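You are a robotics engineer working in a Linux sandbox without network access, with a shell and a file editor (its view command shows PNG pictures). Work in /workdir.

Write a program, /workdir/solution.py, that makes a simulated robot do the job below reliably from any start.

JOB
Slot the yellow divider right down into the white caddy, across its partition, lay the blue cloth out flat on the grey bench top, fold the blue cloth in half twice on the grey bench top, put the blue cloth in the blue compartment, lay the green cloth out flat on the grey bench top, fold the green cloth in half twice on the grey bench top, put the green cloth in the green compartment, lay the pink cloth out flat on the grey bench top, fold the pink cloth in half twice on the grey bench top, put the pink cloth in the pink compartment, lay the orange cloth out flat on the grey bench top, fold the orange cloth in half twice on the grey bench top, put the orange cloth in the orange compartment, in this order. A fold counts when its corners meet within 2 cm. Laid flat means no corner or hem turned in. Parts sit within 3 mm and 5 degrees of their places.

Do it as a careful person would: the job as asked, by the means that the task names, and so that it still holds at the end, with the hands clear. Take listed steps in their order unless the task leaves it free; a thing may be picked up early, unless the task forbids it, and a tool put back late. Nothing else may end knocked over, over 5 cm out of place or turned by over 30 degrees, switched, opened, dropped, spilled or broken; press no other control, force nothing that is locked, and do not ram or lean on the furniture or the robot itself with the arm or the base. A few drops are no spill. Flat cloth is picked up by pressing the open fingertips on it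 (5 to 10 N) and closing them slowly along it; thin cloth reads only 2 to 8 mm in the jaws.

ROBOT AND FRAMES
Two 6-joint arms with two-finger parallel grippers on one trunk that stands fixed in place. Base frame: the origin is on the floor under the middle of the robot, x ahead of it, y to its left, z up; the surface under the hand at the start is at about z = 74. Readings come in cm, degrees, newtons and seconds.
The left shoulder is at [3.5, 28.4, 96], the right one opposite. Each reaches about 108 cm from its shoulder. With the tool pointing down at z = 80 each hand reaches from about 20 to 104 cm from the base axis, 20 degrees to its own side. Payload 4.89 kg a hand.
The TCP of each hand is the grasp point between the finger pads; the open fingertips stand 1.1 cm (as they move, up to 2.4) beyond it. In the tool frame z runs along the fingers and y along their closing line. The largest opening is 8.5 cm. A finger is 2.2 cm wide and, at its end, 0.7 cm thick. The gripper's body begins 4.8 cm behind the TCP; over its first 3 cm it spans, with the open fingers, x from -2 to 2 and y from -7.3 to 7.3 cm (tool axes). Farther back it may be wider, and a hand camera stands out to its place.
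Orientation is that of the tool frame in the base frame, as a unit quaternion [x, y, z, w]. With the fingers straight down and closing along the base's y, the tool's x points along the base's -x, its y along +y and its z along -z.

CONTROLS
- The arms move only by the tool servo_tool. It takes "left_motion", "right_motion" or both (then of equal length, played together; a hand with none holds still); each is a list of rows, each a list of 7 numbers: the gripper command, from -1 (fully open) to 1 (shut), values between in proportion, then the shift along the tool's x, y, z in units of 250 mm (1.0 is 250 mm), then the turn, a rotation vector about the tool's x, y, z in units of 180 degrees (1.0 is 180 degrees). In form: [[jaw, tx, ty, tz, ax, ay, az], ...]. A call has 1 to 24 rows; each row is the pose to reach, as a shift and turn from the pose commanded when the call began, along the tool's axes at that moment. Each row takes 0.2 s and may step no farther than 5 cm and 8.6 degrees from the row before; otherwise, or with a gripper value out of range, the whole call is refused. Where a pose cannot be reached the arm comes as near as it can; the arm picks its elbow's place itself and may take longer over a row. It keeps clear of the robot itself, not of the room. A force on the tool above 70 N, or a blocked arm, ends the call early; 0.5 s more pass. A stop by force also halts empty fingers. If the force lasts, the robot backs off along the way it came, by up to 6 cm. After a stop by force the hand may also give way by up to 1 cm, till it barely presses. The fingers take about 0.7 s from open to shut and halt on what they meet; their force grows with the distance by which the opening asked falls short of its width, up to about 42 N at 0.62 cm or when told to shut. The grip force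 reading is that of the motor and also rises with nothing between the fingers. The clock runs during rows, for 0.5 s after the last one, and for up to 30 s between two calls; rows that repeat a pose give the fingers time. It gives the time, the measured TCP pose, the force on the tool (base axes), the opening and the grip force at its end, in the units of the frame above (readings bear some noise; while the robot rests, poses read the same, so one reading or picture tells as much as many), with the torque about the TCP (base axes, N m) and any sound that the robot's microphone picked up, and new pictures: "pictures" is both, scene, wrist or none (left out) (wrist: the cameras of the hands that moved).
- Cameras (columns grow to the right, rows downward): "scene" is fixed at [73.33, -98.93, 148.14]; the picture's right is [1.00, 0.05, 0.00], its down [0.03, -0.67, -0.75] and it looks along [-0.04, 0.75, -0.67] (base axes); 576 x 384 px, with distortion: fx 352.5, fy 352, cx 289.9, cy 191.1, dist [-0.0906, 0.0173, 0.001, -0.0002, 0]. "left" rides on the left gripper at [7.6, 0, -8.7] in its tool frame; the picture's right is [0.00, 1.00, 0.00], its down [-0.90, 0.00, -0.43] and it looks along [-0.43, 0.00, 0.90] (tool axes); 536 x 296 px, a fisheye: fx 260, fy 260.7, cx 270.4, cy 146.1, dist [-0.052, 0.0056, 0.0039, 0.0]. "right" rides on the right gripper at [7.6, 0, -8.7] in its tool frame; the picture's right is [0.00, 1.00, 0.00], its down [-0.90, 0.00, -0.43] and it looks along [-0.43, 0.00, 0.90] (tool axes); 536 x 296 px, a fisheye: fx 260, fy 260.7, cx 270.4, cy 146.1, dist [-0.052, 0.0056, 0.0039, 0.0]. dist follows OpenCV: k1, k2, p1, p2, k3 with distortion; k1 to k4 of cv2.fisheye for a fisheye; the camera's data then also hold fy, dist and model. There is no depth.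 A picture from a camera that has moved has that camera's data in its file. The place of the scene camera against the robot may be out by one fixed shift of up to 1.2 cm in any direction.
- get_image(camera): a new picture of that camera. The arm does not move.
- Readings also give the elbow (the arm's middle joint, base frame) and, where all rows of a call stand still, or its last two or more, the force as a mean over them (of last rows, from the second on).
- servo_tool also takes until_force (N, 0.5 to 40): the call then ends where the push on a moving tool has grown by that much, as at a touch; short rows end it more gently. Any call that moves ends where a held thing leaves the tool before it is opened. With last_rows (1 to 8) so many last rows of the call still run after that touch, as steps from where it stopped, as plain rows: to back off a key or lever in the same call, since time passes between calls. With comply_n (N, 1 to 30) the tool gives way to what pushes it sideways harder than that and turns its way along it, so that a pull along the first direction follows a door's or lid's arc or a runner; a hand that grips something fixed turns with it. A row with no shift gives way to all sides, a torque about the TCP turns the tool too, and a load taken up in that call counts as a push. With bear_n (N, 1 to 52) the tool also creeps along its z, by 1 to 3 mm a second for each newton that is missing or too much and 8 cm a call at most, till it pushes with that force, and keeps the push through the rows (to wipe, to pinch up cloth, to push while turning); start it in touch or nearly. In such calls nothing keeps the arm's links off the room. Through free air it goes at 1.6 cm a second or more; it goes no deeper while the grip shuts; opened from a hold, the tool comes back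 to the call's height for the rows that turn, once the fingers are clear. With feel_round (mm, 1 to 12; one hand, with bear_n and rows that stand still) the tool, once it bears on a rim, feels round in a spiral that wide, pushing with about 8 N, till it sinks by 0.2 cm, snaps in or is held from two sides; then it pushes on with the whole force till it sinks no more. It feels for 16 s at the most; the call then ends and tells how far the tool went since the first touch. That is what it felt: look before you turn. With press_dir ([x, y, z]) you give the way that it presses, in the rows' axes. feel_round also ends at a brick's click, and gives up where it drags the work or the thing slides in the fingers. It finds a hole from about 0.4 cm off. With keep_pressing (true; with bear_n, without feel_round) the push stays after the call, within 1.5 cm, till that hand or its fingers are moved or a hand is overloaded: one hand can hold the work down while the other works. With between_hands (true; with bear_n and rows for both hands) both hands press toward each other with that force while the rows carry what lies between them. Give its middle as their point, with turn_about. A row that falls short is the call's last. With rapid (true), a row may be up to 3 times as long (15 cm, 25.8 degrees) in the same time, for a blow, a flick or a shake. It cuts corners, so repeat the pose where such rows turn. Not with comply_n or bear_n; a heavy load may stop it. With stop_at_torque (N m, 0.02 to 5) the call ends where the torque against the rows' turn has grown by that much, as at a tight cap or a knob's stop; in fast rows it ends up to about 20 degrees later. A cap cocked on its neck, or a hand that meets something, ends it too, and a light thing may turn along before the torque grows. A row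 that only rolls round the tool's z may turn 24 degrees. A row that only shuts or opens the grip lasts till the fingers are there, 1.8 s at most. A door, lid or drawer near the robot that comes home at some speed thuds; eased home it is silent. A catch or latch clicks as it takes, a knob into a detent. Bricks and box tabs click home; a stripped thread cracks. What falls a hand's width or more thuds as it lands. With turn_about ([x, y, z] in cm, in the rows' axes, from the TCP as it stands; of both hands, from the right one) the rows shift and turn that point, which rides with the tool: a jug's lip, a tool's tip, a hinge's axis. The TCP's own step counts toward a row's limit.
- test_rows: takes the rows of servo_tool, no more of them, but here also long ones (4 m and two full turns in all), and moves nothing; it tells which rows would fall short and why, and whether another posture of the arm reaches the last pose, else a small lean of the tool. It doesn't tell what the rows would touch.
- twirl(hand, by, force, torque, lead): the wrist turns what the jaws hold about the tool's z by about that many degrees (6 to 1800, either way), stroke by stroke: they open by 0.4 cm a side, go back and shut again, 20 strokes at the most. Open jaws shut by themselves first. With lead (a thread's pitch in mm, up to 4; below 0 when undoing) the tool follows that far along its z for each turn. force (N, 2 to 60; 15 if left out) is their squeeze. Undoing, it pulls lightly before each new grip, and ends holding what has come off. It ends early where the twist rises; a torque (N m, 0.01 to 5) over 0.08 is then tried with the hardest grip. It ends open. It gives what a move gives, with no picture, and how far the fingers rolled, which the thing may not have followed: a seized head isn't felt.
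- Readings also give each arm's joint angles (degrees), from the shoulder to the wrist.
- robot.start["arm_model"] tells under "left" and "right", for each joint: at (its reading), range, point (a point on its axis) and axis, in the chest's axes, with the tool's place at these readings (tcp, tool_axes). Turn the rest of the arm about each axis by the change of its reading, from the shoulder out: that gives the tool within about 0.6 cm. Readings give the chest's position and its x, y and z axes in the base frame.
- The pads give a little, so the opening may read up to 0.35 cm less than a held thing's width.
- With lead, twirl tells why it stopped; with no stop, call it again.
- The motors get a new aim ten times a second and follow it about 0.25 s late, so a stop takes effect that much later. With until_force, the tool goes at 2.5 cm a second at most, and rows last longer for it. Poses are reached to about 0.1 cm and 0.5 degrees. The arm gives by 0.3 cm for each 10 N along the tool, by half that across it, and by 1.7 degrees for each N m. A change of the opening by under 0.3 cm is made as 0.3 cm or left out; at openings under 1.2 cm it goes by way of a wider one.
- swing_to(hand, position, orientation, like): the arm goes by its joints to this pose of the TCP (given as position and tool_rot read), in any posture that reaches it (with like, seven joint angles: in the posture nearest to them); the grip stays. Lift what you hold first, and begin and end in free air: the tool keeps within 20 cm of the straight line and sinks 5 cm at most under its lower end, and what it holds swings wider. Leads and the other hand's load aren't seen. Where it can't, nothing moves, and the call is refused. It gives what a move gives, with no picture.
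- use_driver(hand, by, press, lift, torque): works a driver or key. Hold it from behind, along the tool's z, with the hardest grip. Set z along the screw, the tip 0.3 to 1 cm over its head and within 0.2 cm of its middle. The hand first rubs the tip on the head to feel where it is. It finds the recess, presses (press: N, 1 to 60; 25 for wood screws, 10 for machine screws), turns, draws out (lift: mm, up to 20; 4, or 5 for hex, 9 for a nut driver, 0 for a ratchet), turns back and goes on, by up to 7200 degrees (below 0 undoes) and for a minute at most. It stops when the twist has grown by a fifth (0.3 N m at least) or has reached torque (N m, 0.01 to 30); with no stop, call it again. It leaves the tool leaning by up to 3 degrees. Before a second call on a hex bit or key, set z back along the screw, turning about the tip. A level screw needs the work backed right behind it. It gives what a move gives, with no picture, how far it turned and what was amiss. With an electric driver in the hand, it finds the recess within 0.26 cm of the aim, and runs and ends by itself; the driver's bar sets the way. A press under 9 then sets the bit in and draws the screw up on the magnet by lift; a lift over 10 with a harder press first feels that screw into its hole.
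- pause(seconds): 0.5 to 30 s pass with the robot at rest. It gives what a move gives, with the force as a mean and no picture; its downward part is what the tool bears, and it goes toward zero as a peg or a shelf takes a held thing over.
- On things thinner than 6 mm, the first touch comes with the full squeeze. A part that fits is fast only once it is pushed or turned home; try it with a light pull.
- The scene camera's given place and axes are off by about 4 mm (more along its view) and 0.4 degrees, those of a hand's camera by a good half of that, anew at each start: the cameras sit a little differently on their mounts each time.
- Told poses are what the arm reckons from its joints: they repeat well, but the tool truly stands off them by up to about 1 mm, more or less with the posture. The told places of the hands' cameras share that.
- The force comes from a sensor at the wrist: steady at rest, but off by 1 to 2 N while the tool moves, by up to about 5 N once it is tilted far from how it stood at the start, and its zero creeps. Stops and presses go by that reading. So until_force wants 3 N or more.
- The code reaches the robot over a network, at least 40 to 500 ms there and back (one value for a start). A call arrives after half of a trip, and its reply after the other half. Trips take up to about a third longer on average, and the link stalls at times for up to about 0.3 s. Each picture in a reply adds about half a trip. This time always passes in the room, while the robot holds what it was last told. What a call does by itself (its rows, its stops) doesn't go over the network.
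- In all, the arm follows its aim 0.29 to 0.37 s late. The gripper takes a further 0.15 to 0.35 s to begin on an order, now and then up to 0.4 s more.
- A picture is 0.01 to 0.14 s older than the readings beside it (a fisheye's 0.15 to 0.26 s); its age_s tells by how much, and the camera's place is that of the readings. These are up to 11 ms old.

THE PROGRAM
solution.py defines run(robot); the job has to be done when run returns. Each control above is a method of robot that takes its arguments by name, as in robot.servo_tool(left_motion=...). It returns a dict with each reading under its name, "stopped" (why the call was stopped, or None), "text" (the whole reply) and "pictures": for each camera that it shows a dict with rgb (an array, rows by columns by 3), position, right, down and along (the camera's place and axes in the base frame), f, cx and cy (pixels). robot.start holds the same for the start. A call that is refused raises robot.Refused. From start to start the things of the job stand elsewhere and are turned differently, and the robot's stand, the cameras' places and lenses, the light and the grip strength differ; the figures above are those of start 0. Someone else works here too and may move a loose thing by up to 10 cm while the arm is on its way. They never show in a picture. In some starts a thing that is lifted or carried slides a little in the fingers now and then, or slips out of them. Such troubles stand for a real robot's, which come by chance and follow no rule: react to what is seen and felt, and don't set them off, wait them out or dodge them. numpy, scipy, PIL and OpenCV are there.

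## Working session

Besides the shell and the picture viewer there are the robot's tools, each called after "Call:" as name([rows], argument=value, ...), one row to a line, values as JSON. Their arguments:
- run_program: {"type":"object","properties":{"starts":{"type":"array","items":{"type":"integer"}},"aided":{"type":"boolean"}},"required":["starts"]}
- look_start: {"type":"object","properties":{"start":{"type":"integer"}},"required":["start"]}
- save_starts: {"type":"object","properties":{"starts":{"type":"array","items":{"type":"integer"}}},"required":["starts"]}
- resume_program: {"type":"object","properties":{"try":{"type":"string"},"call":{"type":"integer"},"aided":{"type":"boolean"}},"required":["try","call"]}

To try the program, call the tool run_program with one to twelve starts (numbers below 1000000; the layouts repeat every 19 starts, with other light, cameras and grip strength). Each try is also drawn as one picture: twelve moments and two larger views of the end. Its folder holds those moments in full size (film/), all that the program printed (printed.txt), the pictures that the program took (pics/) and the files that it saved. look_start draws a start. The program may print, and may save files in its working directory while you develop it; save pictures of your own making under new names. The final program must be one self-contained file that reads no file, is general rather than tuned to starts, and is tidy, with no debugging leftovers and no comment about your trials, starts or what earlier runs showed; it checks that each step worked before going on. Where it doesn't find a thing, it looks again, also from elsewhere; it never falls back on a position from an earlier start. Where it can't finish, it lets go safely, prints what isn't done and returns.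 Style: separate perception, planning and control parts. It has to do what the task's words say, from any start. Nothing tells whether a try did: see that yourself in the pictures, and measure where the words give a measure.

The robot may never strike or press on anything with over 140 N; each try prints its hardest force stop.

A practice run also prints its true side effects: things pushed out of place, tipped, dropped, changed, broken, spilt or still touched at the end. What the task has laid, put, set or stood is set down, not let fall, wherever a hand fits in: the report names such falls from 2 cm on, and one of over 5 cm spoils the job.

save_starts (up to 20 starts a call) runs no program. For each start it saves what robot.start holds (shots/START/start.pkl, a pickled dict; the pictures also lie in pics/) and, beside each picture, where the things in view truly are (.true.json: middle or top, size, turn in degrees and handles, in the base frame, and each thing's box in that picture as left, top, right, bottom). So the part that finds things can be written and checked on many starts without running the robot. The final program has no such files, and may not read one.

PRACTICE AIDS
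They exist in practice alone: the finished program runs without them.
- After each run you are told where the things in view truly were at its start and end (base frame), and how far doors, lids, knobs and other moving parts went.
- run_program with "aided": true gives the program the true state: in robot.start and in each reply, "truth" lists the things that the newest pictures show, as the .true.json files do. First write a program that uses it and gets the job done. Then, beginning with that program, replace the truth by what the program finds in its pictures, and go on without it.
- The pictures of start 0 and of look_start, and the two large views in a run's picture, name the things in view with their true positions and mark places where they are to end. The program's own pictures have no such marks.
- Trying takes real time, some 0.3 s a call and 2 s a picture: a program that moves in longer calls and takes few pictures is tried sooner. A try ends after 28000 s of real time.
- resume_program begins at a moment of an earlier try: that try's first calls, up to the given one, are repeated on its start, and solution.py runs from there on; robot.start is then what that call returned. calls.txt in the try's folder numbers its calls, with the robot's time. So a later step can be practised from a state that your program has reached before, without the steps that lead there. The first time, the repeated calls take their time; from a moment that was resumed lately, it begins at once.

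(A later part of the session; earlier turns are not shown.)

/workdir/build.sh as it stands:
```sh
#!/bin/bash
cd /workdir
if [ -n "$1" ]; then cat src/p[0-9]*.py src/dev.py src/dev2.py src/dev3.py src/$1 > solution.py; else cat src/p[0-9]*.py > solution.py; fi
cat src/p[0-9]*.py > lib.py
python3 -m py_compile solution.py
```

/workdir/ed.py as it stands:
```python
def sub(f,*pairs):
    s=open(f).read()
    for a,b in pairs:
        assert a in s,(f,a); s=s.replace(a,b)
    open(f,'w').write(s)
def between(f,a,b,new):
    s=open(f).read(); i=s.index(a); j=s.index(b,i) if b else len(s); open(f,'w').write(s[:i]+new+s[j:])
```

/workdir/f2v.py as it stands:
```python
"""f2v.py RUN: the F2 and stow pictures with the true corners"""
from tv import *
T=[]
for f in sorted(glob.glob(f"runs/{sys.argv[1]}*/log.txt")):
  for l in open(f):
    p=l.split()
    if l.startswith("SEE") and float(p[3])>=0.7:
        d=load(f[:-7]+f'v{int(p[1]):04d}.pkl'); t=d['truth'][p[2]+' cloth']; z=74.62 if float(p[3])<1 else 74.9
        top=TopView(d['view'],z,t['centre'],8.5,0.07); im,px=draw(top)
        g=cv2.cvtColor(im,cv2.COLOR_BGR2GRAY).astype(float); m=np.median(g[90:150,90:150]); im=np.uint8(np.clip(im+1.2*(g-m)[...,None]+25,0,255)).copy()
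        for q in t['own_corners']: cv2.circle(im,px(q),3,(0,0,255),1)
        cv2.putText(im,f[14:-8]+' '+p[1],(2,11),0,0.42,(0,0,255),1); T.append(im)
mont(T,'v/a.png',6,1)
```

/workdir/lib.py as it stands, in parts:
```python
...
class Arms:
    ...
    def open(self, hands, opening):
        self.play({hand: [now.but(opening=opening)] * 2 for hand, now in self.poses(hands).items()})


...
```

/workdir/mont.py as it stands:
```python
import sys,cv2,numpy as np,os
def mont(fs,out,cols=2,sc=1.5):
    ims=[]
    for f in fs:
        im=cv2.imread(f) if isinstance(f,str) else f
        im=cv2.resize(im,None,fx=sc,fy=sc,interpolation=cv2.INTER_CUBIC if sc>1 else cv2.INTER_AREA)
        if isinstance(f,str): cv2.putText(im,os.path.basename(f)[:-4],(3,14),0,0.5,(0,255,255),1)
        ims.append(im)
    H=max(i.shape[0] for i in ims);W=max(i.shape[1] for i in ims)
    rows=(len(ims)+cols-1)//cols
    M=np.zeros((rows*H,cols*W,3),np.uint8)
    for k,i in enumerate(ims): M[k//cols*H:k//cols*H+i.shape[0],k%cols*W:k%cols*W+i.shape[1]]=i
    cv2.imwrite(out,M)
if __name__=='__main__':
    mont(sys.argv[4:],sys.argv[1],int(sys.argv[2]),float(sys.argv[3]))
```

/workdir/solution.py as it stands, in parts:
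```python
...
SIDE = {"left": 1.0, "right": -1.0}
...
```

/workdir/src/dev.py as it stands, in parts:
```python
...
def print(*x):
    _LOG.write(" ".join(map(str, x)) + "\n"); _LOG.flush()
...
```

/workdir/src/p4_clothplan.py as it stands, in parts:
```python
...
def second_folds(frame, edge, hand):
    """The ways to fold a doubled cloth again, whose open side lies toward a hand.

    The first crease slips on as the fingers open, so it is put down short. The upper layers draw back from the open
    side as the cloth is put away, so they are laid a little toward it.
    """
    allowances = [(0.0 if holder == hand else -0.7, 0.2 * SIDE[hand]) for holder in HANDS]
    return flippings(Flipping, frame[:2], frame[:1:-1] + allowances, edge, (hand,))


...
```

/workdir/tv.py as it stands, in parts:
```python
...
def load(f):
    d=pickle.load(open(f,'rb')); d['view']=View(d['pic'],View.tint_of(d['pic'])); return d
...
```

```bash
cd /workdir && cat src/p2_cloth.py; cat src/p6_hands.py
```

```text
# ---- the cloths and the room on the bench ----------------------------------------------

@dataclass
class Corner:
    """A corner of a cloth's outline."""
    tip: np.ndarray
    ahead: np.ndarray  # the way its side runs, anticlockwise round the cloth
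    behind: np.ndarray  # the way its other side runs
    place: float  # how far along the outline it lies
    promise: float  # how much it looks like one of the cloth's own four corners, lying flat
    pointed: float  # 1 for a right or sharp angle, less for a blunt one


class Cloth:
    """A cloth's outline as seen from above."""

    STEP = 0.2

    def __init__(self, outline, top):
        self.top = top
        outline = ndimage.gaussian_filter1d(outline, 1.5, axis=0, mode="wrap")
        run = np.r_[0, np.cumsum(norm(np.roll(outline, -1, 0) - outline))]
        self.perimeter = run[-1]
        places = np.arange(0, self.perimeter, self.STEP)
        self.outline = np.stack([np.interp(places, run[:-1], c, period=self.perimeter) for c in outline.T], -1)
        self.area = area(self.outline)
        self.opened = self.area / CLOTH_SIDE ** 2
        self.middle = centroid(self.outline)
        outward = -leftward(unit(np.roll(self.outline, -2, 0) - np.roll(self.outline, 2, 0)))
        self.whole = bool(top.read(top.seen, self.outline + 0.5 * outward).min() > 0.5)
        beside, beyond = (top.read(top.hsv[..., 2], self.outline + gap * outward) for gap in (0.7, 2.0))
        self.shadow = np.clip(1 - beside / (beyond + 1e-6), 0, 0.3)

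    def stretch_of(self, index, start, end):
        """The indices of the outline between two distances from one of its points."""
        return (index + np.round(np.linspace(start, end, int(abs(end - start) / self.STEP) + 1) / self.STEP)
                ).astype(int) % len(self.outline)

    def corners(self):
        reach = int(1.6 / self.STEP)
        ahead = np.roll(self.outline, -reach, 0) - self.outline
        before = self.outline - np.roll(self.outline, reach, 0)
        bend = np.degrees(np.arctan2(cross(before, ahead), (before * ahead).sum(1)))
        peaks = (bend > 30) & (bend == ndimage.maximum_filter1d(bend, 2 * reach + 1, mode="wrap"))
        return [self.corner_at(index) for index in np.flatnonzero(peaks)]

    def corner_at(self, index):
        lines, straight, roughness = [], [], 0.0
        for sense in (1, -1):
            near = self.outline[self.stretch_of(index, 0.8 * sense, 3.8 * sense)]
            point, way = fit_line(near)
            lines.append((point, way))
            roughness = max(roughness, cross(way, near - point).std())
            far = self.outline[self.stretch_of(index, 0.8 * sense, CLOTH_SIDE * sense)] - point
            astray = abs(cross(way, far)) > 0.25 + 0.08 * (far @ way)
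            straight.append(0.8 + self.STEP * np.argmax(np.r_[astray, True]))
        (_, ahead), (_, behind) = lines
        angle = np.degrees(np.arctan2(cross(ahead, behind), ahead @ behind)) % 360
        tip = crossing(*lines) if 60 < angle < 135 else self.outline[index]
        blunt = norm(tip - self.outline[index])
        shadow = self.shadow[self.stretch_of(index, -4, 4)].mean()
        doubt = (((angle - 90) / 14) ** 2 + (roughness / 0.11) ** 2 + (max(blunt - 0.4, 0) / 0.7) ** 2
                 + (max(shadow - 0.01, 0) / 0.04) ** 2 + (3 / min(straight)) ** 2)
        return Corner(tip if blunt < 1.2 else self.outline[index], ahead, behind, index * self.STEP,
                      float(1 / (1 + doubt / 3) ** 2), float(np.clip((145 - angle) / 45, 0, 1)))

    @cached_property
    def frame(self):
        """The corners of the four straight sides that fit the outline best, anticlockwise from the robot's side on."""
        box = rectangle(*bounding_box(self.outline))
        sides = []
        for a, b in zip(box, np.roll(box, -1, 0)):
            point, way = a, unit(b - a)
            share = (self.outline - a) @ way / norm(b - a)
            for tolerance in (1.2, 0.5, 0.3):
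                near = (abs(cross(way, self.outline - point)) < tolerance) & (abs(share - 0.5) < 0.4)
                if near.sum() * self.STEP > 0.3 * norm(b - a):
                    point, way = fit_line(self.outline[near][np.argsort(share[near])])
            sides.append((point, way))
        corners = np.array([crossing(sides[k - 1], sides[k]) for k in range(4)])
        return np.roll(corners, -np.argmin([way[1] for _, way in sides]), 0)

    @property
    def sides(self):
        return norm(np.roll(self.frame, -1, 0) - self.frame)

    def dent(self):
        """How far the outline strays from its frame."""
        return max(abs(depth_inside(self.outline, point)) for point in along_sides(self.frame, 12))

    def bluntness(self):
        """How wide the outline's tip is at each corner of the frame. From about 2 on, that corner is turned in."""
        widths = []
        for outward in unit(self.frame - np.roll(self.frame, 2, 0)):
            depth = self.outline @ outward
            widths.append(np.ptp(self.outline[depth > depth.max() - 0.5] @ leftward(outward)))
        return np.array(widths)

    def corner_faults(self):
        """By how much each corner falls short of lying flat; zero or less if it isn't turned in."""
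        gaps = np.array([-depth_inside(self.outline, corner) for corner in self.frame])
        return np.maximum(gaps - 1.0, (self.bluntness() - 2.05) / 2)

    def unevenness(self):
        """The same for the whole outline."""
        return max(3 * (CLOTH_SIDE - 1.0 - self.sides.min()), self.dent() - 1.0, *self.corner_faults())

    def is_nearly_flat(self):
        return self.opened > 0.76 or self.opened > 0.66 and self.dent() < 3

    def near_hem_is_open(self):
        return self.sides[0] > CLOTH_SIDE - 1.5 and self.bluntness()[:2].max() < 2.8

    def stagger(self, toward):
        """How far apart the layers of a folded cloth end at the corner that lies toward a direction."""
        before, corner, after = np.roll(self.frame, 1 - np.argmax(self.frame @ toward), 0)[:3]
        near = self.outline[norm(self.outline - corner) < 9]
        ways = unit(corner - before), unit(corner - after)
        tips = [near[np.argmax(near @ (outward + 0.25 * along))] for outward, along in (ways, ways[::-1])]
        return float(norm(tips[0] - tips[1]))

    def first_fold_error(self, crease):
        """By how much the outline falls short of that of a well doubled cloth; zero or less if the corners meet."""
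        stagger = max(self.stagger(sense * leftward(crease) - crease) for sense in (1, -1))
        widths, lengths = np.sort(self.sides).reshape(2, 2)
        return max(lengths[1] - CLOTH_SIDE - 0.8, CLOTH_SIDE - 1.5 - lengths[0], widths[1] - CLOTH_SIDE / 2 - 0.75,
                   widths[1] - widths[0] - 1.0, stagger - 1.8, self.dent() - 1.3)

    def rumple(self):
        """How sharply the shade changes well inside the outline, as it does round a flap that lies on top."""
        slope = ndimage.gaussian_gradient_magnitude(np.log(self.top.rgb.sum(-1) + 1e-3), 1.5) / self.top.cell
        inner = ndimage.binary_erosion(self.top.filled(self.outline), iterations=round(3.1 / self.top.cell))
        return float(np.percentile(slope[inner], 97)) if inner.any() else np.inf

    def second_fold_error(self, open_corner):
        """The same for a cloth that is folded twice."""
        return max(abs(self.sides - CLOTH_SIDE / 2).max() - 1.15, self.stagger(open_corner) - 1.7, self.dent() - 1.5,
                   10 * (self.rumple() - 0.19))


def fit_line(points):
    """A point on the line through the points, and the way that they run along it."""
    middle = points.mean(0)
    way = np.linalg.svd(points - middle, full_matrices=False)[2][0]
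    return middle, way if way @ (points[-1] - points[0]) >= 0 else -way


def crossing(first, second):
    (p, u), (q, v) = first, second
    return p + u * cross(q - p, v) / cross(u, v)


def find_cloth(view, colour, z, near, ignore=None):
    """The cloth of a colour near a place, or None. What lies in the polygon 'ignore' is left out."""
    top = TopView(view, z, near, 30, 0.12)
    wanted = ~top.filled(ignore) if ignore is not None else True
    core = top.mask(colour) & wanted
    rough = top.outlines(core, 45)
    if not rough:
        return None
    patch = top.filled(rough[0])
    hue, saturation = COLOURS[colour][0], np.median(top.hsv[..., 1][patch & core])
    mask = (abs(wrap(top.hsv[..., 0] - hue)) < COLOURS[colour][1] + 4) & (top.hsv[..., 1] > 0.5 * saturation)
    mask &= ndimage.binary_dilation(patch, iterations=12) & wanted
    return Cloth(top.outlines(ndimage.binary_closing(mask | patch & ndimage.binary_erosion(patch, iterations=4),
                                                     iterations=2), 0)[0], top)


def stowing_error(view, caddy, colour):
    """By how much a cloth falls short of lying folded within its compartment. Its outline takes in its label."""
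    middle = caddy.to_base([*LABELS[colour], 0.3])
    cloth = find_cloth(view, colour, middle[2], middle)
    if cloth is None or not label_covered(view, caddy, colour):
        return np.inf
    farthest = abs(caddy.to_own(at_height(cloth.outline, middle[2]))[:, :2] - LABELS[colour]).max()
    return max(farthest - 9.9, cloth.sides.max() - 16.5, 10 * (cloth.rumple() - 0.185))


def places_in_caddy(view, caddy, colour):
    """The places, clear of the caddy's walls, that show a cloth's colour; those off its own label first."""
    places = [place for label in sorted(LABELS, key=lambda label: label == colour) for place in on_label(label, 5)]
    return [caddy.to_base(place) for place in places
            if view.share_of(colour, caddy.to_base(at_height(along_sides(rectangle(place, 0, 3, 3), 3), 0.5))) > 0.8]


def measure_edge(view, rough_x, z):
    """The bench's edge, from the steepest fall in brightness about a rough guess, or None. Its x axis points inward."""
    if rough_x <= 0:
        return None
    rough = Placed(np.array([rough_x, 0.0, z]), 0.0)
    grid = np.stack(np.meshgrid(np.arange(-4, 4.01, 0.1), np.arange(-25, 25.01, 0.5), indexing="ij"), -1)
    points = rough.to_base(at_height(grid, 0))
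    pixels = view.project(points)
    hsv = cv2.cvtColor(view.sample(pixels), cv2.COLOR_RGB2HSV)
    rise = ndimage.gaussian_filter(hsv[..., 2] * (1 - hsv[..., 1]), (1.5, 1), order=(1, 0))
    bare = (view.sees(pixels) & ~view.behind_fingers(pixels)).all(0) & (hsv[-25:, :, 1].mean(0) < 0.12)
    found = points[rise.argmax(0), np.arange(len(bare)), :2][bare]
    point, way = np.median(found, 0) if len(found) else 0, direction(rough.yaw + 90)
    for tolerance in (1.0, 0.4, 0.2):
        near = abs(cross(way, found - point)) < tolerance
        if near.sum() < 25:
            return None
        point, way = fit_line(found[near])
    return Placed(at_height(crossing((point, way), (np.zeros(2), direction(0))), rough.position[2]), heading(way) - 90)


class BenchMap:
    """What covers the bench, kept up to date from the pictures."""

    CENTRE, HALF, CELL = (65.0, 0.0), 70, 0.5

    def __init__(self):
        steps = np.arange(int(2 * self.HALF / self.CELL) + 1) * self.CELL - self.HALF
        self.xy = self.CENTRE + np.stack(np.meshgrid(steps, steps, indexing="ij"), -1)
        self.known, self.blocked = np.zeros((2, len(steps), len(steps)), bool)
        self.cloths = {colour: self.known.copy() for colour in CLOTHS}
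        self.solids = {}  # the outlines of the caddy and of the divider's stand

    def cells(self, polygon):
        points = np.round((polygon - self.xy[0, 0]) / self.CELL).astype(np.int32)[:, ::-1]
        return cv2.fillPoly(np.zeros(self.known.shape, np.uint8), [points.copy()], 1) > 0

    def update(self, view, bench_z):
        top = TopView(view, bench_z, self.CENTRE, self.HALF, self.CELL)
        seen = top.seen & (norm(self.xy - view.position[:2]) < view.position[2] - bench_z)
        self.known |= seen
        bare, outside = seen.copy(), ~self.cells(self.solids["caddy"])
        for colour, layer in self.cloths.items():
            cloth = ndimage.binary_opening(top.mask(colour) & outside, iterations=2)
            layer[seen] = ndimage.binary_fill_holes(ndimage.binary_dilation(cloth, iterations=2))[seen]
            bare &= ~layer
        self.blocked[bare] = ((top.hsv[..., 1] > 0.14) | (top.hsv[..., 2] < 0.64))[bare]

    def near_edge(self):
        """Where, seen from the caddy toward the robot, the bench ends."""
        x, y = np.moveaxis(self.xy, -1, 0)
        counted = self.known & (abs(y) < 25) & (x < self.solids["caddy"][:, 0].min() + 3)
        mostly_floor = (self.blocked & counted).sum(1) > np.maximum(0.7 * counted.sum(1), 20 / self.CELL)
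        return x[mostly_floor].max(initial=0)

    def place_of(self, colour):
        patches, count = ndimage.label(self.cloths[colour])
        sizes = np.bincount(patches.ravel())[1:] * self.CELL ** 2
        return self.xy[patches == 1 + np.argmax(sizes)].mean(0) if count and sizes.max() > 60 else None

    def forget(self, colour):
        self.cloths[colour][:] = False

    def cloths_in(self, polygon):
        inside = self.cells(polygon)
        return [colour for colour, layer in self.cloths.items() if layer[inside].sum() * self.CELL ** 2 > 25]


class Room:
    """What is in one cloth's way on the bench: other cloths less so than hard things and the bench's end."""

    def __init__(self, bench, colour):
        self.bench = bench
        hard = [ndimage.binary_opening(bench.blocked | ~bench.known, iterations=2),
                bench.xy[..., 0] <= bench.near_edge(), *map(bench.cells, bench.solids.values())]
        soft = [layer for other, layer in bench.cloths.items() if other != colour]
        self.hindrance = np.float32(np.any(soft, 0) + 2.0 * np.any(hard, 0))

    def crowding(self, polygon):
        return self.hindrance[self.bench.cells(polygon)].sum() * self.bench.CELL ** 2

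    def fingers_fit(self, place):
        return (self.crowding(rectangle(place, 0, 8, 8)) < 110 and place[0] > self.bench.near_edge() + 3
                and all(depth_inside(outline, place) < -3.2 for outline in self.bench.solids.values()))


class Hands:
    """What the hands do over the bench."""

    def __init__(self, arms, reach):
        self.arms, self.reach = arms, reach

    def route(self, *stages):
        """The way to the first of some stages and on through the others; a hand that has no part in them rests."""
        now = self.arms.poses()
        route = self.reach.route(now, stages[0]) + [self.reach.with_rests(stage, now) for stage in stages[1:]]
        moving = [hand for hand in HANDS
                  if hand in stages[0] or not all(self.arms.is_at(hand, stage[hand]) for stage in route)]
        return [{hand: stage[hand] for hand in moving} for stage in route]

    def travel(self, *stages):
        self.arms.follow(self.route(*stages))

    def find(self, plans):
        """The first of some plans that the arms can carry out, or None."""
        likely = itertools.islice((plan for plan in plans if plan.suits(self.reach)), 40)
        return next((plan for plan in likely if self.arms.can_follow(self.route(*plan.landmarks(self.reach)))), None)

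    def choose(self, plans):
        plan = self.find(plans)
        if plan is None:
            raise Trouble("the arms cannot get at it")
        return plan

    def lifts(self, hands, *heights):
        return [raised(self.arms.poses(hands), height) for height in heights]

    def holding(self, least=0.02):
        return [hand for hand in HANDS if self.arms.opening[hand] == 0 and self.arms.width(hand) > least]

    def check_hold(self, hands, least=0.02):
        if len(self.holding(least)) < len(hands):
            raise Trouble("the fingers hold nothing")

    def feel(self, hand, point, yaw, above=1.2, press=4):
        """Presses the shut fingertips on a surface at about a point. Gives the surface's height."""
        pose = touching(point, point[2], yaw)
        self.travel({hand: pose.raised(above)})
        self.arms.move([{hand: pose.raised(-1.0)}], step=0.25, until_force=press)
        self.arms.move(self.lifts([hand], 0, 0, 0), bear_n=press)
        return self.arms.pose(hand).tips[2]

    # ---- the divider ----

    def take(self, hand, grip):
        self.arms.follow([{hand: grip}], step=0.5, until_force=8)
        self.arms.shut([hand])
        self.check_hold([hand])

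    def carry(self, hand, goal):
        """Lifts what a hand holds straight up to a goal's height, and takes it there."""
        self.arms.follow([{hand: self.arms.pose(hand).at(z=goal.position[2])}, {hand: goal}, {hand: goal}], step=2)
        self.check_hold([hand])

    def slot(self, hand, seat):
        """Works the held divider down toward its seat. Gives how far above it the divider has stopped."""
        self.arms.move([{hand: pose} for pose in slotting(seat)], step=0.3, until_force=18)
        self.check_hold([hand])
        return self.arms.pose(hand).position[2] - divider_grip(seat).position[2]

    def put_back(self, hand, grip):
        self.carry(hand, grip.raised(7))
        self.arms.move([{hand: grip}], step=0.4, until_force=8)

    # ---- cloth ----

    def pinch(self, poses):
        """Presses the open fingertips on cloth, shuts them along it and lifts a little."""
        self.travel(*(raised(poses, height) for height in (0.9, 0.4, 0.18)))
        self.arms.shut(poses, rows=int(1.4 * max(pose.opening for pose in poses.values()) + 0.6), bear_n=7)
        self.arms.move(self.lifts(poses, 0.25, 0.3, 0.35, 0.5, 3))
        self.check_hold(poses, 0.04)

    def lay(self, plan, opening=RELEASE):
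        """Lays the hanging cloth down and lets go of it."""
        self.check_hold(plan.grips)
        self.arms.follow(plan.descent(), step=2.7)
        self.arms.open(plan.grips, opening)
        self.arms.move([plan.retreat(opening)], step=2)

    def spread(self, plan):
        """Lifts a cloth till it hangs free, and lays it down along the plan's track."""
        self.pinch(plan.grips)
        self.arms.follow(plan.ascent(self.reach), step=4)
        self.lay(self.stretch(plan) if len(plan.grips) == 2 else plan, 1.5)

    def stretch(self, plan):
        """Draws the hands apart till the cloth between them is just taut. Gives the plan for that span."""
        widest = replace(plan, track=plan.track.spanning(1.3 * CLOTH_SIDE))
        self.arms.move([widest.hanging()], step=0.2, until_force=3)
        left, right = self.arms.poses().values()
        return replace(plan, track=plan.track.spanning(norm(left.tips - right.tips) - 0.4))

    def slide(self, plan):
        self.travel(*plan.approach())
        self.arms.follow(plan.push(), bear_n=5)

    def fold(self, plan):
        self.pinch(plan.grips)
        self.arms.follow(plan.ascent(self.reach), step=2.7)
        self.lay(plan)

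    def clamp(self, plan):
        """Clamps the overhanging corners and lifts them. Where a layer is missed, it backs out and gives False."""
        self.travel(plan.approach())
        self.arms.move([plan.entry()], step=0.5, until_force=8)
        if not all(self.arms.is_at(*item) for item in plan.entry().items()):
            raise Trouble("the fingers did not get under it")
        self.arms.follow(plan.closing())
        if len(self.holding(plan.LEAST_HOLD)) < len(plan.tracks):
            self.arms.follow([*plan.closing()[-3::-1], plan.entry(), plan.approach()], step=2)
            return False
        self.arms.follow(plan.ascent(), step=2.7)
        return True

    def put_down(self, plan):
        """Lays the clamped cloth down and draws the fingers out."""
        self.check_hold(plan.retreat())
        self.arms.follow(plan.descent(), step=2)
        self.arms.open(plan.retreat(), RELEASE)
        self.arms.move([plan.retreat()], step=1)

    def let_go(self, spot):
        """Opens and clears the hands. A cloth that hangs from them is first laid down about a spot."""
        held = self.arms.poses(self.holding())
        if any(pose.tips[2] > spot[2] + 5 for pose in held.values()):
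            shift = spot - np.mean([pose.tips for pose in held.values()], 0)
            stages = [{hand: self.reach.drawn_in(hand, pose.but(position=pose.position + by))
                       for hand, pose in held.items()}
                      for by in (at_height(shift, 0) - [7, 0, 0], shift + [7, 0, 2])]
            self.arms.move(self.route(*stages), step=2.7)
        self.arms.open(HANDS, 3.0)
        self.arms.move([{hand: self.reach.drawn_in(hand, now.raised(8)) for hand, now in self.arms.poses().items()}])


class Lookout:
    """Takes the hands' cameras to where they are needed, and keeps what they have shown."""

    def __init__(self, hands):
        self.hands, self.arms, self.reach = hands, hands.arms, hands.reach
        self.bench = BenchMap()
        self.caddy = None
        self.bare_labels = set(CLOTHS)
        self.hand = "right"  # the leading hand, which is the one on the caddy's side

    @property
    def z(self):
        return self.reach.bench_z

    def look_from(self, hand, pose):
        pose = self.reach.drawn_in(hand, pose)
        self.arms.move(self.hands.route({hand: pose}, {hand: pose}))
        return self.arms.look(hand)

    def look_down(self, xy, height):
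        """Takes a picture from over a place, with the leading hand where it can get there."""
        options = {hand: self.reach.lookout(hand, xy, self.z + height, self.arms.pose(hand).yaw) for hand in HANDS}
        hand = min(HANDS, key=lambda hand: options[hand][0] + 5 * (hand != self.hand))
        view = self.look_from(hand, options[hand][1] or self.reach.rest(hand))
        if self.caddy:
            self.bench.update(view, self.z)
        return view

    def search(self, name, spot, first_views):
        """Gives what 'spot' finds in the first picture that shows it, looking over the whole bench if need be."""
        further = (self.look_down(xy, 50) for xy in ((60, -40), (75, -15), (45, -15), (45, 25), (75, 25)))
        for view in itertools.chain(first_views, further):
            found = spot(view)
            if found:
                return found, view
        raise Trouble(f"the {name} is nowhere to be seen")

    def note_caddy(self, caddy):
        self.caddy = caddy
        self.bench.solids["caddy"] = rectangle(caddy.position, caddy.yaw, CADDY_SIDE + 2, CADDY_SIDE + 2)

    def see_caddy(self):
        caddy, view = self.search("caddy", lambda view: spot_caddy(view, self.z),
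                                  [self.look_down(self.caddy.position[:2], 42)])
        if self.bare_labels:
            self.note_caddy(measure_caddy([view], caddy, self.bare_labels)[0])
        elif norm(caddy.position - self.caddy.position) > 1.5:
            self.note_caddy(caddy)
        return view

    def survey(self):
        """Finds the caddy, and from it the bench's height and the true place of the leading hand's camera."""
        self.note_caddy(self.search("caddy", lambda view: spot_caddy(view, self.z), [self.arms.look("scene")])[0])
        self.hand = min(HANDS, key=lambda hand: norm(self.caddy.position - self.reach.base[hand]))
        views, side = [self.see_caddy()], SIDE[self.hand]
        for inward, height, yaw, lean in ((8, 32, 90, -22), (0, 20, 0, -18), (-4, 30, -90, -22), (34, 30, -90, 8)):
            place = self.caddy.position[:2] - [0, side * inward]
            views.append(self.look_from(self.hand, viewpoint(place, self.z + height, -side * yaw, lean)))
        caddy, _ = measure_caddy(views, self.caddy, calibrate=True, height_leeway=5)
        floor = self.hands.feel(self.hand, caddy.to_base([*LABELS["blue"], 0]), 0.0)
        caddy, self.arms.mount_error[self.hand] = measure_caddy(
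            views, Placed(at_height(caddy.position, floor), caddy.yaw), calibrate=True)
        self.note_caddy(caddy)
        self.reach.bench_z = floor - CADDY_FLOOR
        return views

    def see_divider(self):
        """Measures the caddy, and the divider in its stand."""
        views = self.survey()
        divider, _ = self.search("upright divider", lambda view: spot_divider(view, self.z + 5.8), views)
        divider = measure_divider(views, replace(divider, yaw=wrap(divider.yaw, 180)))
        self.bench.solids["stand"] = rectangle(divider.position, divider.yaw, *STAND_SIZE)
        return divider

    @cached_property
    def edge(self):
        """The bench's near edge."""
        views = (self.look_down(np.array([self.bench.solids["caddy"][:, 0].min() - nearer, y]), 32)
                 for nearer, y in ((0, 0), (0, 15), (10, 0)))
        edge, _ = self.search("bench's edge", lambda view: measure_edge(view, self.bench.near_edge(), self.z), views)
        self.reach.bench_x = edge.position[0]
        return edge

    def see_cloth(self, colour, height, thickness, near=None):
        """Looks at a cloth, from elsewhere if need be, till its whole outline shows. None if it isn't on the bench."""
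        elsewhere = [(55, 0), (75, 25), (75, -25), (50, 35)]
        cloth = None
        for _ in range(7):
            near = self.bench.place_of(colour) if near is None else near
            if near is None and not elsewhere:
                break
            near = elsewhere.pop(0) if near is None else near
            view = self.look_down(near, height)
            cloth = find_cloth(view, colour, self.z + thickness, near, self.bench.solids["caddy"])
            if cloth and cloth.whole:
                break
            near, height = cloth and cloth.middle, min(height + 5, 55)
        return cloth
```

```bash
cd /workdir && python3 f2v.py 060; grep -n "SEE\|F2\|STOW\|F1" runs/060_start264/log.txt | tail -14; cat wv.py | head -20
```

```text
84:SEE 68 blue 0.15 | t181 0.36
102:SEE 82 blue 0.15 | t221 u0.83 | T [25.5 24.8 23.4 22.0 35.9 31.5] [0.2 0.1 1.1 1.6] 0.96 top1.6
110:SEE 88 blue 0.15 | t237 u1.03 | T [25.3 25.2 24.3 23.3 36.3 33.0] [0.2 0.1 0.7 2.2] 0.98 top2.2
125:SEE 99 blue 0.15 | t271 u5.02 | T [25.4 20.5 25.2 20.4 33.0 32.0] [1.6 1.1 0.6 0.1] 0.9 top1.6
133:SEE 105 blue 0.15 | t288 u-0.36 | T [25.5 25.6 25.5 25.2 36.2 35.8] [0.1 0.2 0.5 0.1] 0.99 top0.8
152:SEE 120 blue 0.15 | t333 u-0.36 | T [25.3 25.5 25.3 24.8 36.2 35.1] [0.2 0.2 0.6 1.5] 1.0 top1.5
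166:SEE 131 blue 0.4 | t362 [25.6 12.6 25.6 12.6] d0.3 | T [25.4 0.4 25.2 0.9 25.8 24.8] [0.1 0.1 0.7 1.8] 0.5 top1.8
175:SEE 137 blue 0.3 | t376 [12.6 25.6 12.6 25.4] d0.3 | T [25.2 0.5 25.3 0.8 25.6 24.9] [-0.7  0.1  0.7  1.5] 0.52 top1.5
191:SEE 150 blue 0.7 | t413 [13.  12.7 12.6 12.3] d0.3 | T [1.9 0.4 1.1 0.6 1.4 1.5] [0.6 0.1 0.6 0.1] 0.26 top1.8
202:SEE 158 blue 0.3 | t434 [13.4 13.  12.7 13.2] d0.3 | T [1.9 0.4 1.6 0.2 1.5 2.0] [ 0.3 -0.5  0.1 -0.1] 0.27 top1.7
218:SEE 170 blue 1.0 | E-1.21 | T [0.8 0.4 0.9 0.4 0.4 1.2] [1.2 0.5 0.6 0.8] 0.26 top1.9
"""wv.py RUN_startN n... : raw wrist pictures, cropped"""
import sys,pickle,numpy as np,cv2,os
from mont import mont
T=[]
for n in sys.argv[2:]:
    d=pickle.load(open(f'runs/{sys.argv[1]}/v{int(n):04d}.pkl','rb')); im=d['pic']['rgb'][...,::-1]
    im=cv2.resize(np.ascontiguousarray(im[10:230,130:410]),None,fx=1.4,fy=1.4,interpolation=cv2.INTER_CUBIC)
    im=np.uint8(np.clip(im*1.25,0,255)); cv2.putText(im,n,(2,12),0,0.5,(0,0,255),1); T.append(im)
mont(T,'v/a.png',int(os.environ.get('C',4)),1)
```

View /workdir/v/a.png

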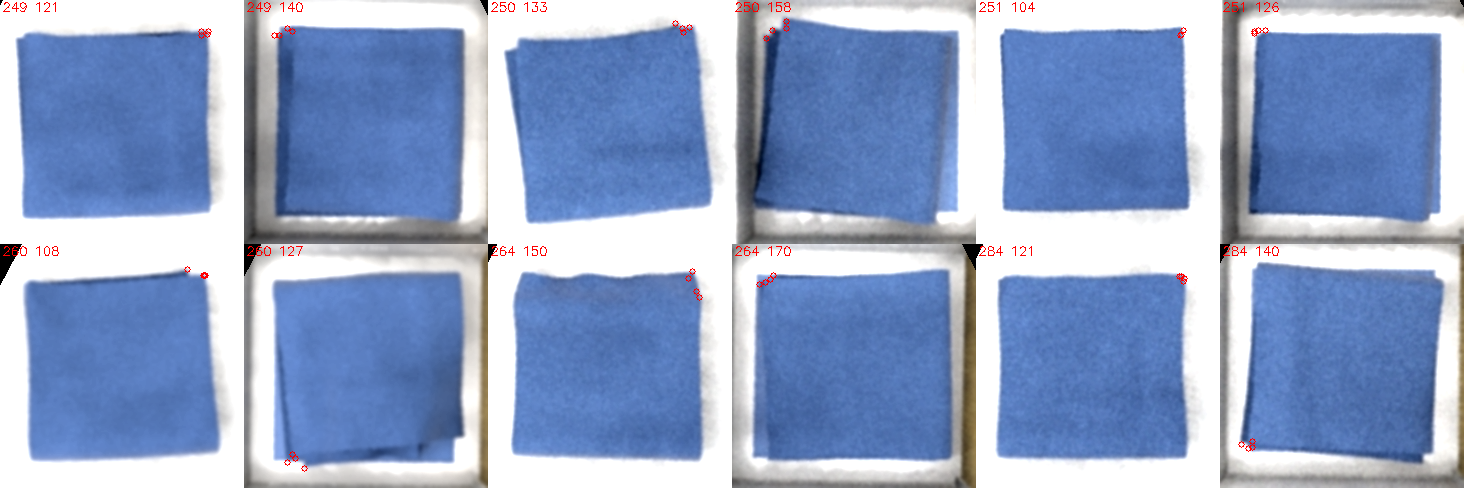

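```bash
cd /workdir && cat > /tmp/a.py <<'E'
from tv import *
np.set_printoptions(precision=2,suppress=True)
for s in (249,250,251,260,264,284):
    f=f'runs/060_start{s}/'
    L=[l.split() for l in open(f+'log.txt') if l.startswith('SEE')]
    i=[k for k,p in enumerate(L) if p[3]=='0.7'][0]
    print(s)
    for p in L[i-1:i+1]:
        d=load(f+f'v{int(p[1]):04d}.pkl'); t=d['truth']['blue cloth']
        print('  ',p[1],' '.join(str(np.array(c)-[0,0,74]) for c in t['own_corners']), np.array(t['centre']))
E
PYTHONPATH=.:$PYTHONPATH python3 /tmp/a.py; sed -n 175,192p runs/060_start264/log.txt
```

```text
249
   108 [35.2 -6.  -0.4] [35.6 -6.1 -0.6] [61.  -6.4  0.1] [60.3 -6.2  1.6] [48.2 -0.2 74.2]
   121 [61.2 -6.8  0.7] [61.  -6.7  1. ] [61.2 -6.3  0.1] [60.9 -6.3  0.5] [54.9 -0.7 74.4]
250
   120 [25.6 -6.1 -0.4] [50.9 -6.6  0.8] [51.2 -5.8  1.4] [26.5 -5.8  0.2] [38.4 -0.4 74.2]
   133 [51.5 -6.9  1.4] [51.4 -6.4  0.6] [51.8 -5.9  1. ] [51.1 -6.5  1.1] [44.9 -1.3 74.5]
251
   91 [30.6 -6.4  0.1] [56.1 -6.3  1.1] [56.3 -6.7  0.1] [30.8 -6.4 -0.1] [43.6 -0.5 74.2]
   104 [56.7 -6.8  0.6] [56.3 -6.6  0.4] [56.3 -6.6  0.1] [56.4 -6.7  0.7] [50.3 -0.8 74.4]
260
   95 [45.5 -1.6 -0.7] [70.7 -1.2  1.2] [70.3 -2.6  0.8] [45.3 -1.6 -1.1] [58.1  4.1 74.1]
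   108 [71.3 -1.3  0.7] [71.7 -0.2  0.6] [71.3 -1.5  0.6] [71.3 -1.4  0.9] [65.   4.4 74.5]
264
   137 [30.4 -6.2 -0.7] [55.6 -6.9  0.1] [56.  -6.6  0.7] [30.7 -5.5  1.5] [43.3 -0.5 74.2]
   150 [57.3 -6.4  0.6] [55.5 -6.9  0.1] [55.9 -6.7  0.6] [56.8 -6.1  0.1] [50.7 -0.6 74.5]
284
   109 [45.8 -6.2 -0.2] [71.3 -6.5  0.1] [71.6 -6.2  0.9] [46.4 -5.7  1.6] [58.7 -0.3 74.2]
   121 [71.6 -6.6  0.9] [71.4 -6.5  0.1] [71.7 -6.2  0.3] [71.7 -6.4  0.5] [65.5 -0.5 74.4]
SEE 137 blue 0.3 | t376 [12.6 25.6 12.6 25.4] d0.3 | T [25.2 0.5 25.3 0.8 25.6 24.9] [-0.7  0.1  0.7  1.5] 0.52 top1.5
  #138 test 14 every row is in reach
PLAN 137 [('l', 31.0, 4.0, 4.5, -15.0), ('r', 31.1, -4.2, -8.0, -15.0)] | clamp52/15 y-0 168
  #139 477s t=382.7 clamp>travel>follow | l [31.43, 8.18, 80.29] F[-1.6, -2.5, -2.6] w6.19 g0.2 | r [31.36, -8.45, 80.27] F[0.4, -0.4, 1.4] w6.19 g0.1
  #140 477s t=384.0 clamp>travel>follow | l [31.57, 8.31, 77.05] F[-2.0, -2.6, -2.5] w6.19 g0.0 | r [31.29, -8.46, 77.03] F[0.1, -0.3, 1.3] w6.19 g0.1
  #141 479s t=387.1 fold_again>take_at_edge>clamp | l [31.05, 4.47, 74.33] F[-1.8, -2.6, -2.5] w6.19 g0.0 | r [31.3, -3.88, 74.34] F[0.0, -0.4, 1.2] w6.19 g0.1
  #142 488s t=391.1 take_at_edge>clamp>follow | l [31.24, 5.75, 75.97] F[-2.7, -8.8, 1.3] w0.27 g43.3 | r [31.3, -5.92, 76.07] F[0.9, 5.4, 7.8] w0.23 g42.8
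  #143 505s t=397.1 take_at_edge>clamp>follow | l [41.14, 5.16, 86.68] F[-2.3, -9.0, -2.3] w0.23 g42.2 | r [41.38, -5.94, 86.74] F[-0.4, 5.7, 0.9] w0.23 g42.6
  #144 511s t=399.2 take_at_edge>clamp>follow | l [43.33, 5.12, 88.01] F[-2.1, -6.5, -2.1] w0.23 g42.6 | r [43.43, -5.98, 88.1] F[-0.5, 3.7, 0.4] w0.23 g42.8
W [0.23, 0.23]
  #145 520s t=402.8 do>fold_again>put_down>follow | l [55.25, 5.04, 77.44] F[-2.2, -8.5, -1.4] w0.23 g43.1 | r [55.69, -6.57, 77.59] F[-0.9, 5.0, 0.9] w0.23 g42.5
  #146 526s t=405.4 do>fold_again>put_down>open | l [55.27, 4.93, 77.48] F[-2.39, -3.06, -1.61] w2.36 g0.1 | r [55.66, -6.48, 77.58] F[-0.38, -0.7, 1.46] w2.43 g0.1
  #147 530s t=407.4 do>fold_again>put_down | l [55.96, 9.62, 78.75] F[-2.0, -3.0, -1.8] w2.36 g0.0 | r [56.05, -11.26, 78.71] F[0.3, -0.6, 1.1] w2.43 g0.1
  #148 532s t=409.9 see_cloth>look_down>look_from | l [51.0, 29.87, 93.52] F[-0.8, -2.0, -1.3] w5.47 g0.1 | r [52.45, -8.61, 87.72] F[-0.7, -0.6, 0.4] w5.4 g0.0
  #149 534s t=413.3 see_cloth>look_down>look_from>arrive | l [46.17, 49.94, 104.02] F[0.1, -0.4, -1.1] w8.47 g0.1 | r [47.06, -4.66, 93.67] F[0.3, -0.3, 0.2] w8.51 g0.1
  #150 see_cloth>look_down>look_from>look right
SEE 150 blue 0.7 | t413 [13.  12.7 12.6 12.3] d0.3 | T [1.9 0.4 1.1 0.6 1.4 1.5] [0.6 0.1 0.6 0.1] 0.26 top1.8
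E-0.69 st0.8 r0.07
```

```bash
cd /workdir && for s in 249 250 251 260 264 284; do echo $s; grep -A3 "fold_again>take_at_edge>clamp" runs/060_start$s/log.txt | cut -c1-200 | sed 's/.*| l/l/' ; done; grep -n "LEAST_OPENING" src/p*.py | head -3
```

```text
249
l [35.87, 4.57, 73.89] F[0.4, 0.5, 2.1] w6.2 g0.0 | r [36.03, -3.28, 73.87] F[-1.6, -3.5, 0.5] w6.12 g0.1
l [35.67, 6.28, 75.39] F[-0.1, -2.0, 2.3] w0.24 g29.5 | r [35.64, -5.87, 75.45] F[-1.4, -1.2, 2.0] w0.24 g29.8
l [46.41, 5.52, 86.89] F[0.4, -2.4, 1.4] w0.24 g29.6 | r [46.44, -5.7, 86.89] F[-1.1, -1.4, 0.4] w0.24 g30.1
l [48.13, 5.57, 87.97] F[1.6, -1.0, 1.8] w0.24 g29.5 | r [48.11, -5.75, 87.98] F[-1.2, -2.2, 0.0] w0.24 g29.9
250
l [26.25, 4.68, 74.34] F[-0.2, -0.9, -0.3] w6.2 g0.2 | r [26.37, -4.01, 74.32] F[0.6, -1.0, -0.5] w6.2 g0.2
l [26.51, 5.84, 76.0] F[0.5, -3.4, 0.2] w0.85 g9.9 | r [26.58, -5.83, 76.13] F[1.1, 2.7, 2.9] w0.28 g19.8
l [36.54, 5.29, 86.94] F[-0.5, -0.6, -0.5] w0.85 g10.6 | r [36.67, -5.76, 86.81] F[0.1, 0.2, -1.1] w0.25 g19.9
l [38.46, 5.19, 88.07] F[-0.5, -2.0, -0.7] w0.85 g9.2 | r [38.6, -5.8, 88.17] F[0.2, 0.1, -1.3] w0.25 g19.8
251
l [31.11, 4.6, 74.29] F[3.3, 0.6, -0.1] w6.12 g0.0 | r [31.26, -3.75, 74.25] F[-0.5, -1.8, 0.0] w6.16 g0.0
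l [31.28, 5.99, 75.85] F[3.2, -2.4, 0.5] w0.24 g34.3 | r [31.26, -5.95, 76.0] F[-0.4, 1.1, 2.9] w0.24 g33.9
l [41.77, 5.29, 87.16] F[2.6, -3.4, -0.7] w0.24 g34.1 | r [41.81, -5.63, 87.2] F[-0.5, 2.0, -0.6] w0.24 g34.0
l [43.62, 5.24, 88.3] F[2.9, -3.0, -0.8] w0.24 g33.8 | r [43.72, -5.76, 88.48] F[-0.2, 0.3, -0.3] w0.24 g33.7
260
l [45.7, 8.99, 73.83] F[-0.6, 0.3, -2.1] w6.19 g0.0 | r [46.05, 1.14, 73.9] F[2.0, -0.7, 0.1] w6.24 g0.1
l [45.57, 10.77, 75.51] F[-0.7, -0.5, -2.4] w0.23 g34.9 | r [45.68, -1.46, 75.45] F[2.3, 1.4, 0.1] w0.23 g34.8
l [56.58, 9.7, 87.01] F[-1.0, -1.2, -2.0] w0.23 g34.8 | r [56.34, -1.51, 86.82] F[1.5, 1.1, -0.3] w0.23 g35.0
l [57.92, 9.64, 87.82] F[-1.0, 0.8, -2.5] w0.23 g34.7 | r [57.71, -1.63, 87.58] F[1.6, 0.1, -0.9] w0.23 g34.4
264
l [31.05, 4.47, 74.33] F[-1.8, -2.6, -2.5] w6.19 g0.0 | r [31.3, -3.88, 74.34] F[0.0, -0.4, 1.2] w6.19 g0.1
l [31.24, 5.75, 75.97] F[-2.7, -8.8, 1.3] w0.27 g43.3 | r [31.3, -5.92, 76.07] F[0.9, 5.4, 7.8] w0.23 g42.8
l [41.14, 5.16, 86.68] F[-2.3, -9.0, -2.3] w0.23 g42.2 | r [41.38, -5.94, 86.74] F[-0.4, 5.7, 0.9] w0.23 g42.6
l [43.33, 5.12, 88.01] F[-2.1, -6.5, -2.1] w0.23 g42.6 | r [43.43, -5.98, 88.1] F[-0.5, 3.7, 0.4] w0.23 g42.8
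284
l [45.97, 4.37, 73.87] F[3.6, 3.1, 5.8] w6.12 g0.0 | r [46.12, -3.4, 73.86] F[4.8, 4.6, -1.4] w6.23 g0.0
l [45.85, 6.21, 75.43] F[3.9, 0.9, 7.3] w0.25 g43.7 | r [45.81, -6.08, 75.45] F[4.3, 6.2, -2.4] w0.25 g43.8
l [56.7, 5.46, 87.03] F[3.1, 1.1, 4.5] w0.25 g43.7 | r [57.14, -5.71, 87.36] F[4.5, 6.8, -2.5] w0.25 g43.5
l [58.36, 5.49, 88.08] F[3.1, 1.9, 5.0] w0.25 g44.2 | r [58.78, -5.72, 88.48] F[3.7, 5.6, -2.0] w0.25 g43.8
src/p0_head.py:22:LEAST_OPENING = 1.4  # the fingers reach narrower openings only by a slow detour
src/p4_clothplan.py:184:        stroking = [(LEAST_OPENING / self.OPENING, 0.15, 0, deep) for deep in (1, 1, 2 / 3, 1 / 3, 0)]
src/p5_control.py:37:        return 1 - 2 * np.clip(opening, LEAST_OPENING, FULL_OPENING) / FULL_OPENING if opening > 0.01 else 1.0
```

```bash
cd /workdir && cat > /tmp/e.py <<'E'
from ed import sub
sub('src/p4_clothplan.py',
("""    The first crease slips on as the fingers open, so it is put down short. The upper layers draw back from the open
    side as the cloth is put away, so they are laid a little toward it.
""","""    The first crease slips on as the fingers open, so it is put down short. The upper layers draw back from the open
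    corner as the cloth is put away, so they are laid a little beyond it.
"""),
("(0.0 if holder == hand else -0.7, 0.2 * SIDE[hand])","(0.2 if holder == hand else -0.5, 0.2 * SIDE[hand])"))
E
PYTHONPATH=.:$PYTHONPATH python3 /tmp/e.py && ./build.sh && awk 'length>120' solution.py | wc -l; python3 -m pyflakes solution.py 2>&1 | head; nproc; (for a in "0" "4" "18 bad"; do timeout 400 python3 mock.py $a 2>&1 | tail -3 & done; wait)
```

```text
0
python3.13: No module named pyflakes
2
The job is done.
clock 1098.8
The pink cloth needs another go: the corners of the first fold don't meet.
The job is done.
clock 1405.2
The job is done.
clock 1024.8
```

```bash
cd /workdir && cat src/p0_head.py src/p5_control.py
```

```text
"""Slots the divider into the caddy, then lays out, folds and puts away four cloths.

Parts: geometry, perception, planning, control and the job itself. Units: cm, degrees, newtons.
"""
import contextlib
import itertools
from dataclasses import astuple, dataclass, replace
from functools import cached_property

import cv2
import numpy as np
from scipy import ndimage
from scipy.optimize import least_squares
from scipy.spatial.transform import Rotation

HANDS = ("left", "right")
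SIDE = {"left": 1.0, "right": -1.0}
CLOTHS = ("blue", "green", "pink", "orange")

NOMINAL_BENCH_Z = 74.0
FULL_OPENING = 8.5
LEAST_OPENING = 1.4  # the fingers reach narrower openings only by a slow detour
FINGERTIP = 2.4  # how far the shut fingertips stand beyond the TCP

# The caddy in its own frame, whose x runs along the divider's slot.
CADDY_SIDE, CADDY_HEIGHT, CADDY_FLOOR = 34.0, 4.0, 0.45
LABEL_SIDE = 13.0
LABELS = {"blue": (-8.4, 8.4), "green": (-8.4, -8.4), "pink": (8.4, 8.4), "orange": (8.4, -8.4)}
DIVIDER_SIZE = np.array([33.0, 0.4, 5.2])
STAND_SIZE = (22.0, 5.0)
CLOTH_SIDE = 25.5


class Trouble(Exception):
    """A step did not go as planned."""


# ======================================================================================
# Geometry
# ======================================================================================

def turn(axis, degrees):
    return Rotation.from_euler(axis, degrees, degrees=True).as_matrix()


def norm(v):
    return np.linalg.norm(v, axis=-1)


def unit(v):
    v = np.asarray(v, float)
    return v / (norm(v)[..., None] + 1e-12)


def heading(v):
    return float(np.degrees(np.arctan2(v[1], v[0])))


def direction(degrees):
    return np.array([np.cos(np.radians(degrees)), np.sin(np.radians(degrees))])


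def leftward(v):
    return np.stack([-v[..., 1], v[..., 0]], -1)


def cross(a, b):
    return a[..., 0] * b[..., 1] - a[..., 1] * b[..., 0]


def wrap(angle, period=360.0, about=0.0):
    return (angle - about + period / 2) % period - period / 2 + about


def at_height(xy, z):
    xy = np.asarray(xy, float)[..., :2]
    return np.concatenate([xy, np.full(xy.shape[:-1] + (1,), z)], -1)


def rectangle(centre, yaw, length, width):
    """The corners of a rectangle, anticlockwise."""
    u = direction(yaw)
    signs = np.array([[1, 1], [-1, 1], [-1, -1], [1, -1]]) / 2
    return np.asarray(centre)[:2] + (signs * [length, width]) @ np.array([u, leftward(u)])


def along_sides(polygon, count):
    """So many evenly spaced points on each side of a polygon."""
    return np.vstack(np.linspace(polygon, np.roll(polygon, -1, 0), count, endpoint=False))


# ======================================================================================
# Control
# ======================================================================================

class Arms:
    """Moves the hands through poses of the base frame, and takes pictures."""

    MOST_ROWS = 24

    def __init__(self, robot):
        self.robot = robot
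        self.reply = robot.start
        self.opening = {hand: self.width(hand) if self.width(hand) > 1.0 else 0.0 for hand in HANDS}
        self.tint = {}
        self.mount_error = {}

    def width(self, hand):
        return min(self.reply[f"{hand}_gripper_width"], FULL_OPENING)

    def pose(self, hand):
        axes = Rotation.from_quat(self.reply[f"{hand}_tool_rot"]).as_matrix()
        joints = self.reply[f"{hand}_joint angles"]
        return Pose.of(self.reply[f"{hand}_position"], axes, SIDE[hand] * (joints[-1] - joints[0]), self.opening[hand])

    def poses(self, hands=HANDS):
        return {hand: self.pose(hand) for hand in hands}

    def view_of(self, camera, picture):
        if camera not in self.tint:
            self.tint[camera] = View.tint_of(picture)
        return View(picture, self.tint[camera], self.mount_error.get(camera))

    def look(self, camera):
        return self.view_of(camera, self.robot.get_image(camera=camera)["pictures"][camera])

    def jaw_command(self, opening):
        return 1 - 2 * np.clip(opening, LEAST_OPENING, FULL_OPENING) / FULL_OPENING if opening > 0.01 else 1.0

    def rows(self, paths):
        """The controls' arguments for equally long lists of poses, one row for each."""
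        motions = {}
        for hand, now in self.poses(paths).items():
            rows, turned = motions.setdefault(f"{hand}_motion", []), np.zeros(3)
            for pose in paths[hand]:
                short = Rotation.from_matrix(now.axes.T @ pose.axes).as_rotvec() / np.pi
                long = short - 2 * unit(short)
                turned = short if norm(short - turned) <= norm(long - turned) else long
                shift = now.axes.T @ (pose.position - now.position) / 25.0
                rows.append(np.r_[self.jaw_command(pose.opening), shift, turned].tolist())
        return motions

    def paths(self, stages, step, step_turn=8.0):
        """Divides the straight ways between stages into rows. Each stage gives poses for the same hands."""
        paths = {hand: [pose] for hand, pose in self.poses(stages[0]).items()}
        for stage in stages:
            legs = {hand: (paths[hand][-1], stage[hand]) for hand in paths}
            count = int(np.ceil(max(max(norm(b.position - a.position) / step, a.angle_to(b) / step_turn, 1)
                                    for a, b in legs.values())))
            for hand, (a, b) in legs.items():
                paths[hand] += [a.toward(b, (row + 1) / count) for row in range(count)]
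        return {hand: path[1:] for hand, path in paths.items()}

    def can_follow(self, stages):
        """Asks the robot whether the arms would get through the stages."""
        paths = {hand: path[:self.MOST_ROWS] for hand, path in self.paths(stages, 100, 120).items()}
        try:
            reply = self.robot.test_rows(**self.rows(paths))
        except self.robot.Refused:
            return True
        return not any(f"{hand} hand would fall short" in reply for hand in HANDS)

    def play(self, paths, **options):
        """Plays equally long lists of poses. Gives why it stopped, or None."""
        try:
            self.reply = self.robot.servo_tool(**self.rows(paths), **options)
        except self.robot.Refused as refusal:
            raise Trouble(f"a move was refused ({refusal})") from refusal
        for hand, path in paths.items():
            self.opening[hand] = path[-1].opening
        return self.reply["stopped"]

    def move(self, stages, step=4.5, **options):
        """Moves hands together along straight lines through stages. Gives why it stopped, or None."""
        paths = self.paths(stages, step)
        while any(paths.values()):
            part = {hand: path[:self.MOST_ROWS] for hand, path in paths.items()}
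            stopped, done = self.play(part, **options), self.MOST_ROWS
            if stopped and "left the tool" in stopped and any(self.opening[hand] > 0 for hand in part):
                done = int(np.argmin(sum(norm([pose.position for pose in path] - self.pose(hand).position)
                                         for hand, path in part.items())))
            elif stopped:
                return stopped
            elif "bear_n" not in options and not self.arrive({hand: path[-1] for hand, path in part.items()}, step):
                return "a hand fell short of its goal"
            paths = {hand: path[done:] for hand, path in paths.items()}
        return None

    def is_at(self, hand, goal):
        now = self.pose(hand)
        return norm(now.position - goal.position) < 1.0 and abs(now.yaw - goal.yaw) + abs(now.lean - goal.lean) < 5

    def arrive(self, goals, step):
        """Whether the hands are at their goals, or get there at a second go."""
        if not all(self.is_at(*item) for item in goals.items()):
            self.play({hand: path[:self.MOST_ROWS] for hand, path in self.paths([goals] * 2, step).items()})
        return all(self.is_at(*item) for item in goals.items())

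    def follow(self, stages, **options):
        """A move that has to reach its end."""
        stopped = self.move(stages, **options)
        if stopped:
            raise Trouble(stopped)

    def shut(self, hands, rows=3, **options):
        """Shuts the fingers in even steps, with the hands at rest."""
        return self.play({hand: [now.but(opening=width) for width in
                                 (*np.linspace(now.opening, LEAST_OPENING, rows), 0.0, 0.0)]
                          for hand, now in self.poses(hands).items()}, **options)

    def open(self, hands, opening):
        self.play({hand: [now.but(opening=opening)] * 2 for hand, now in self.poses(hands).items()})
```

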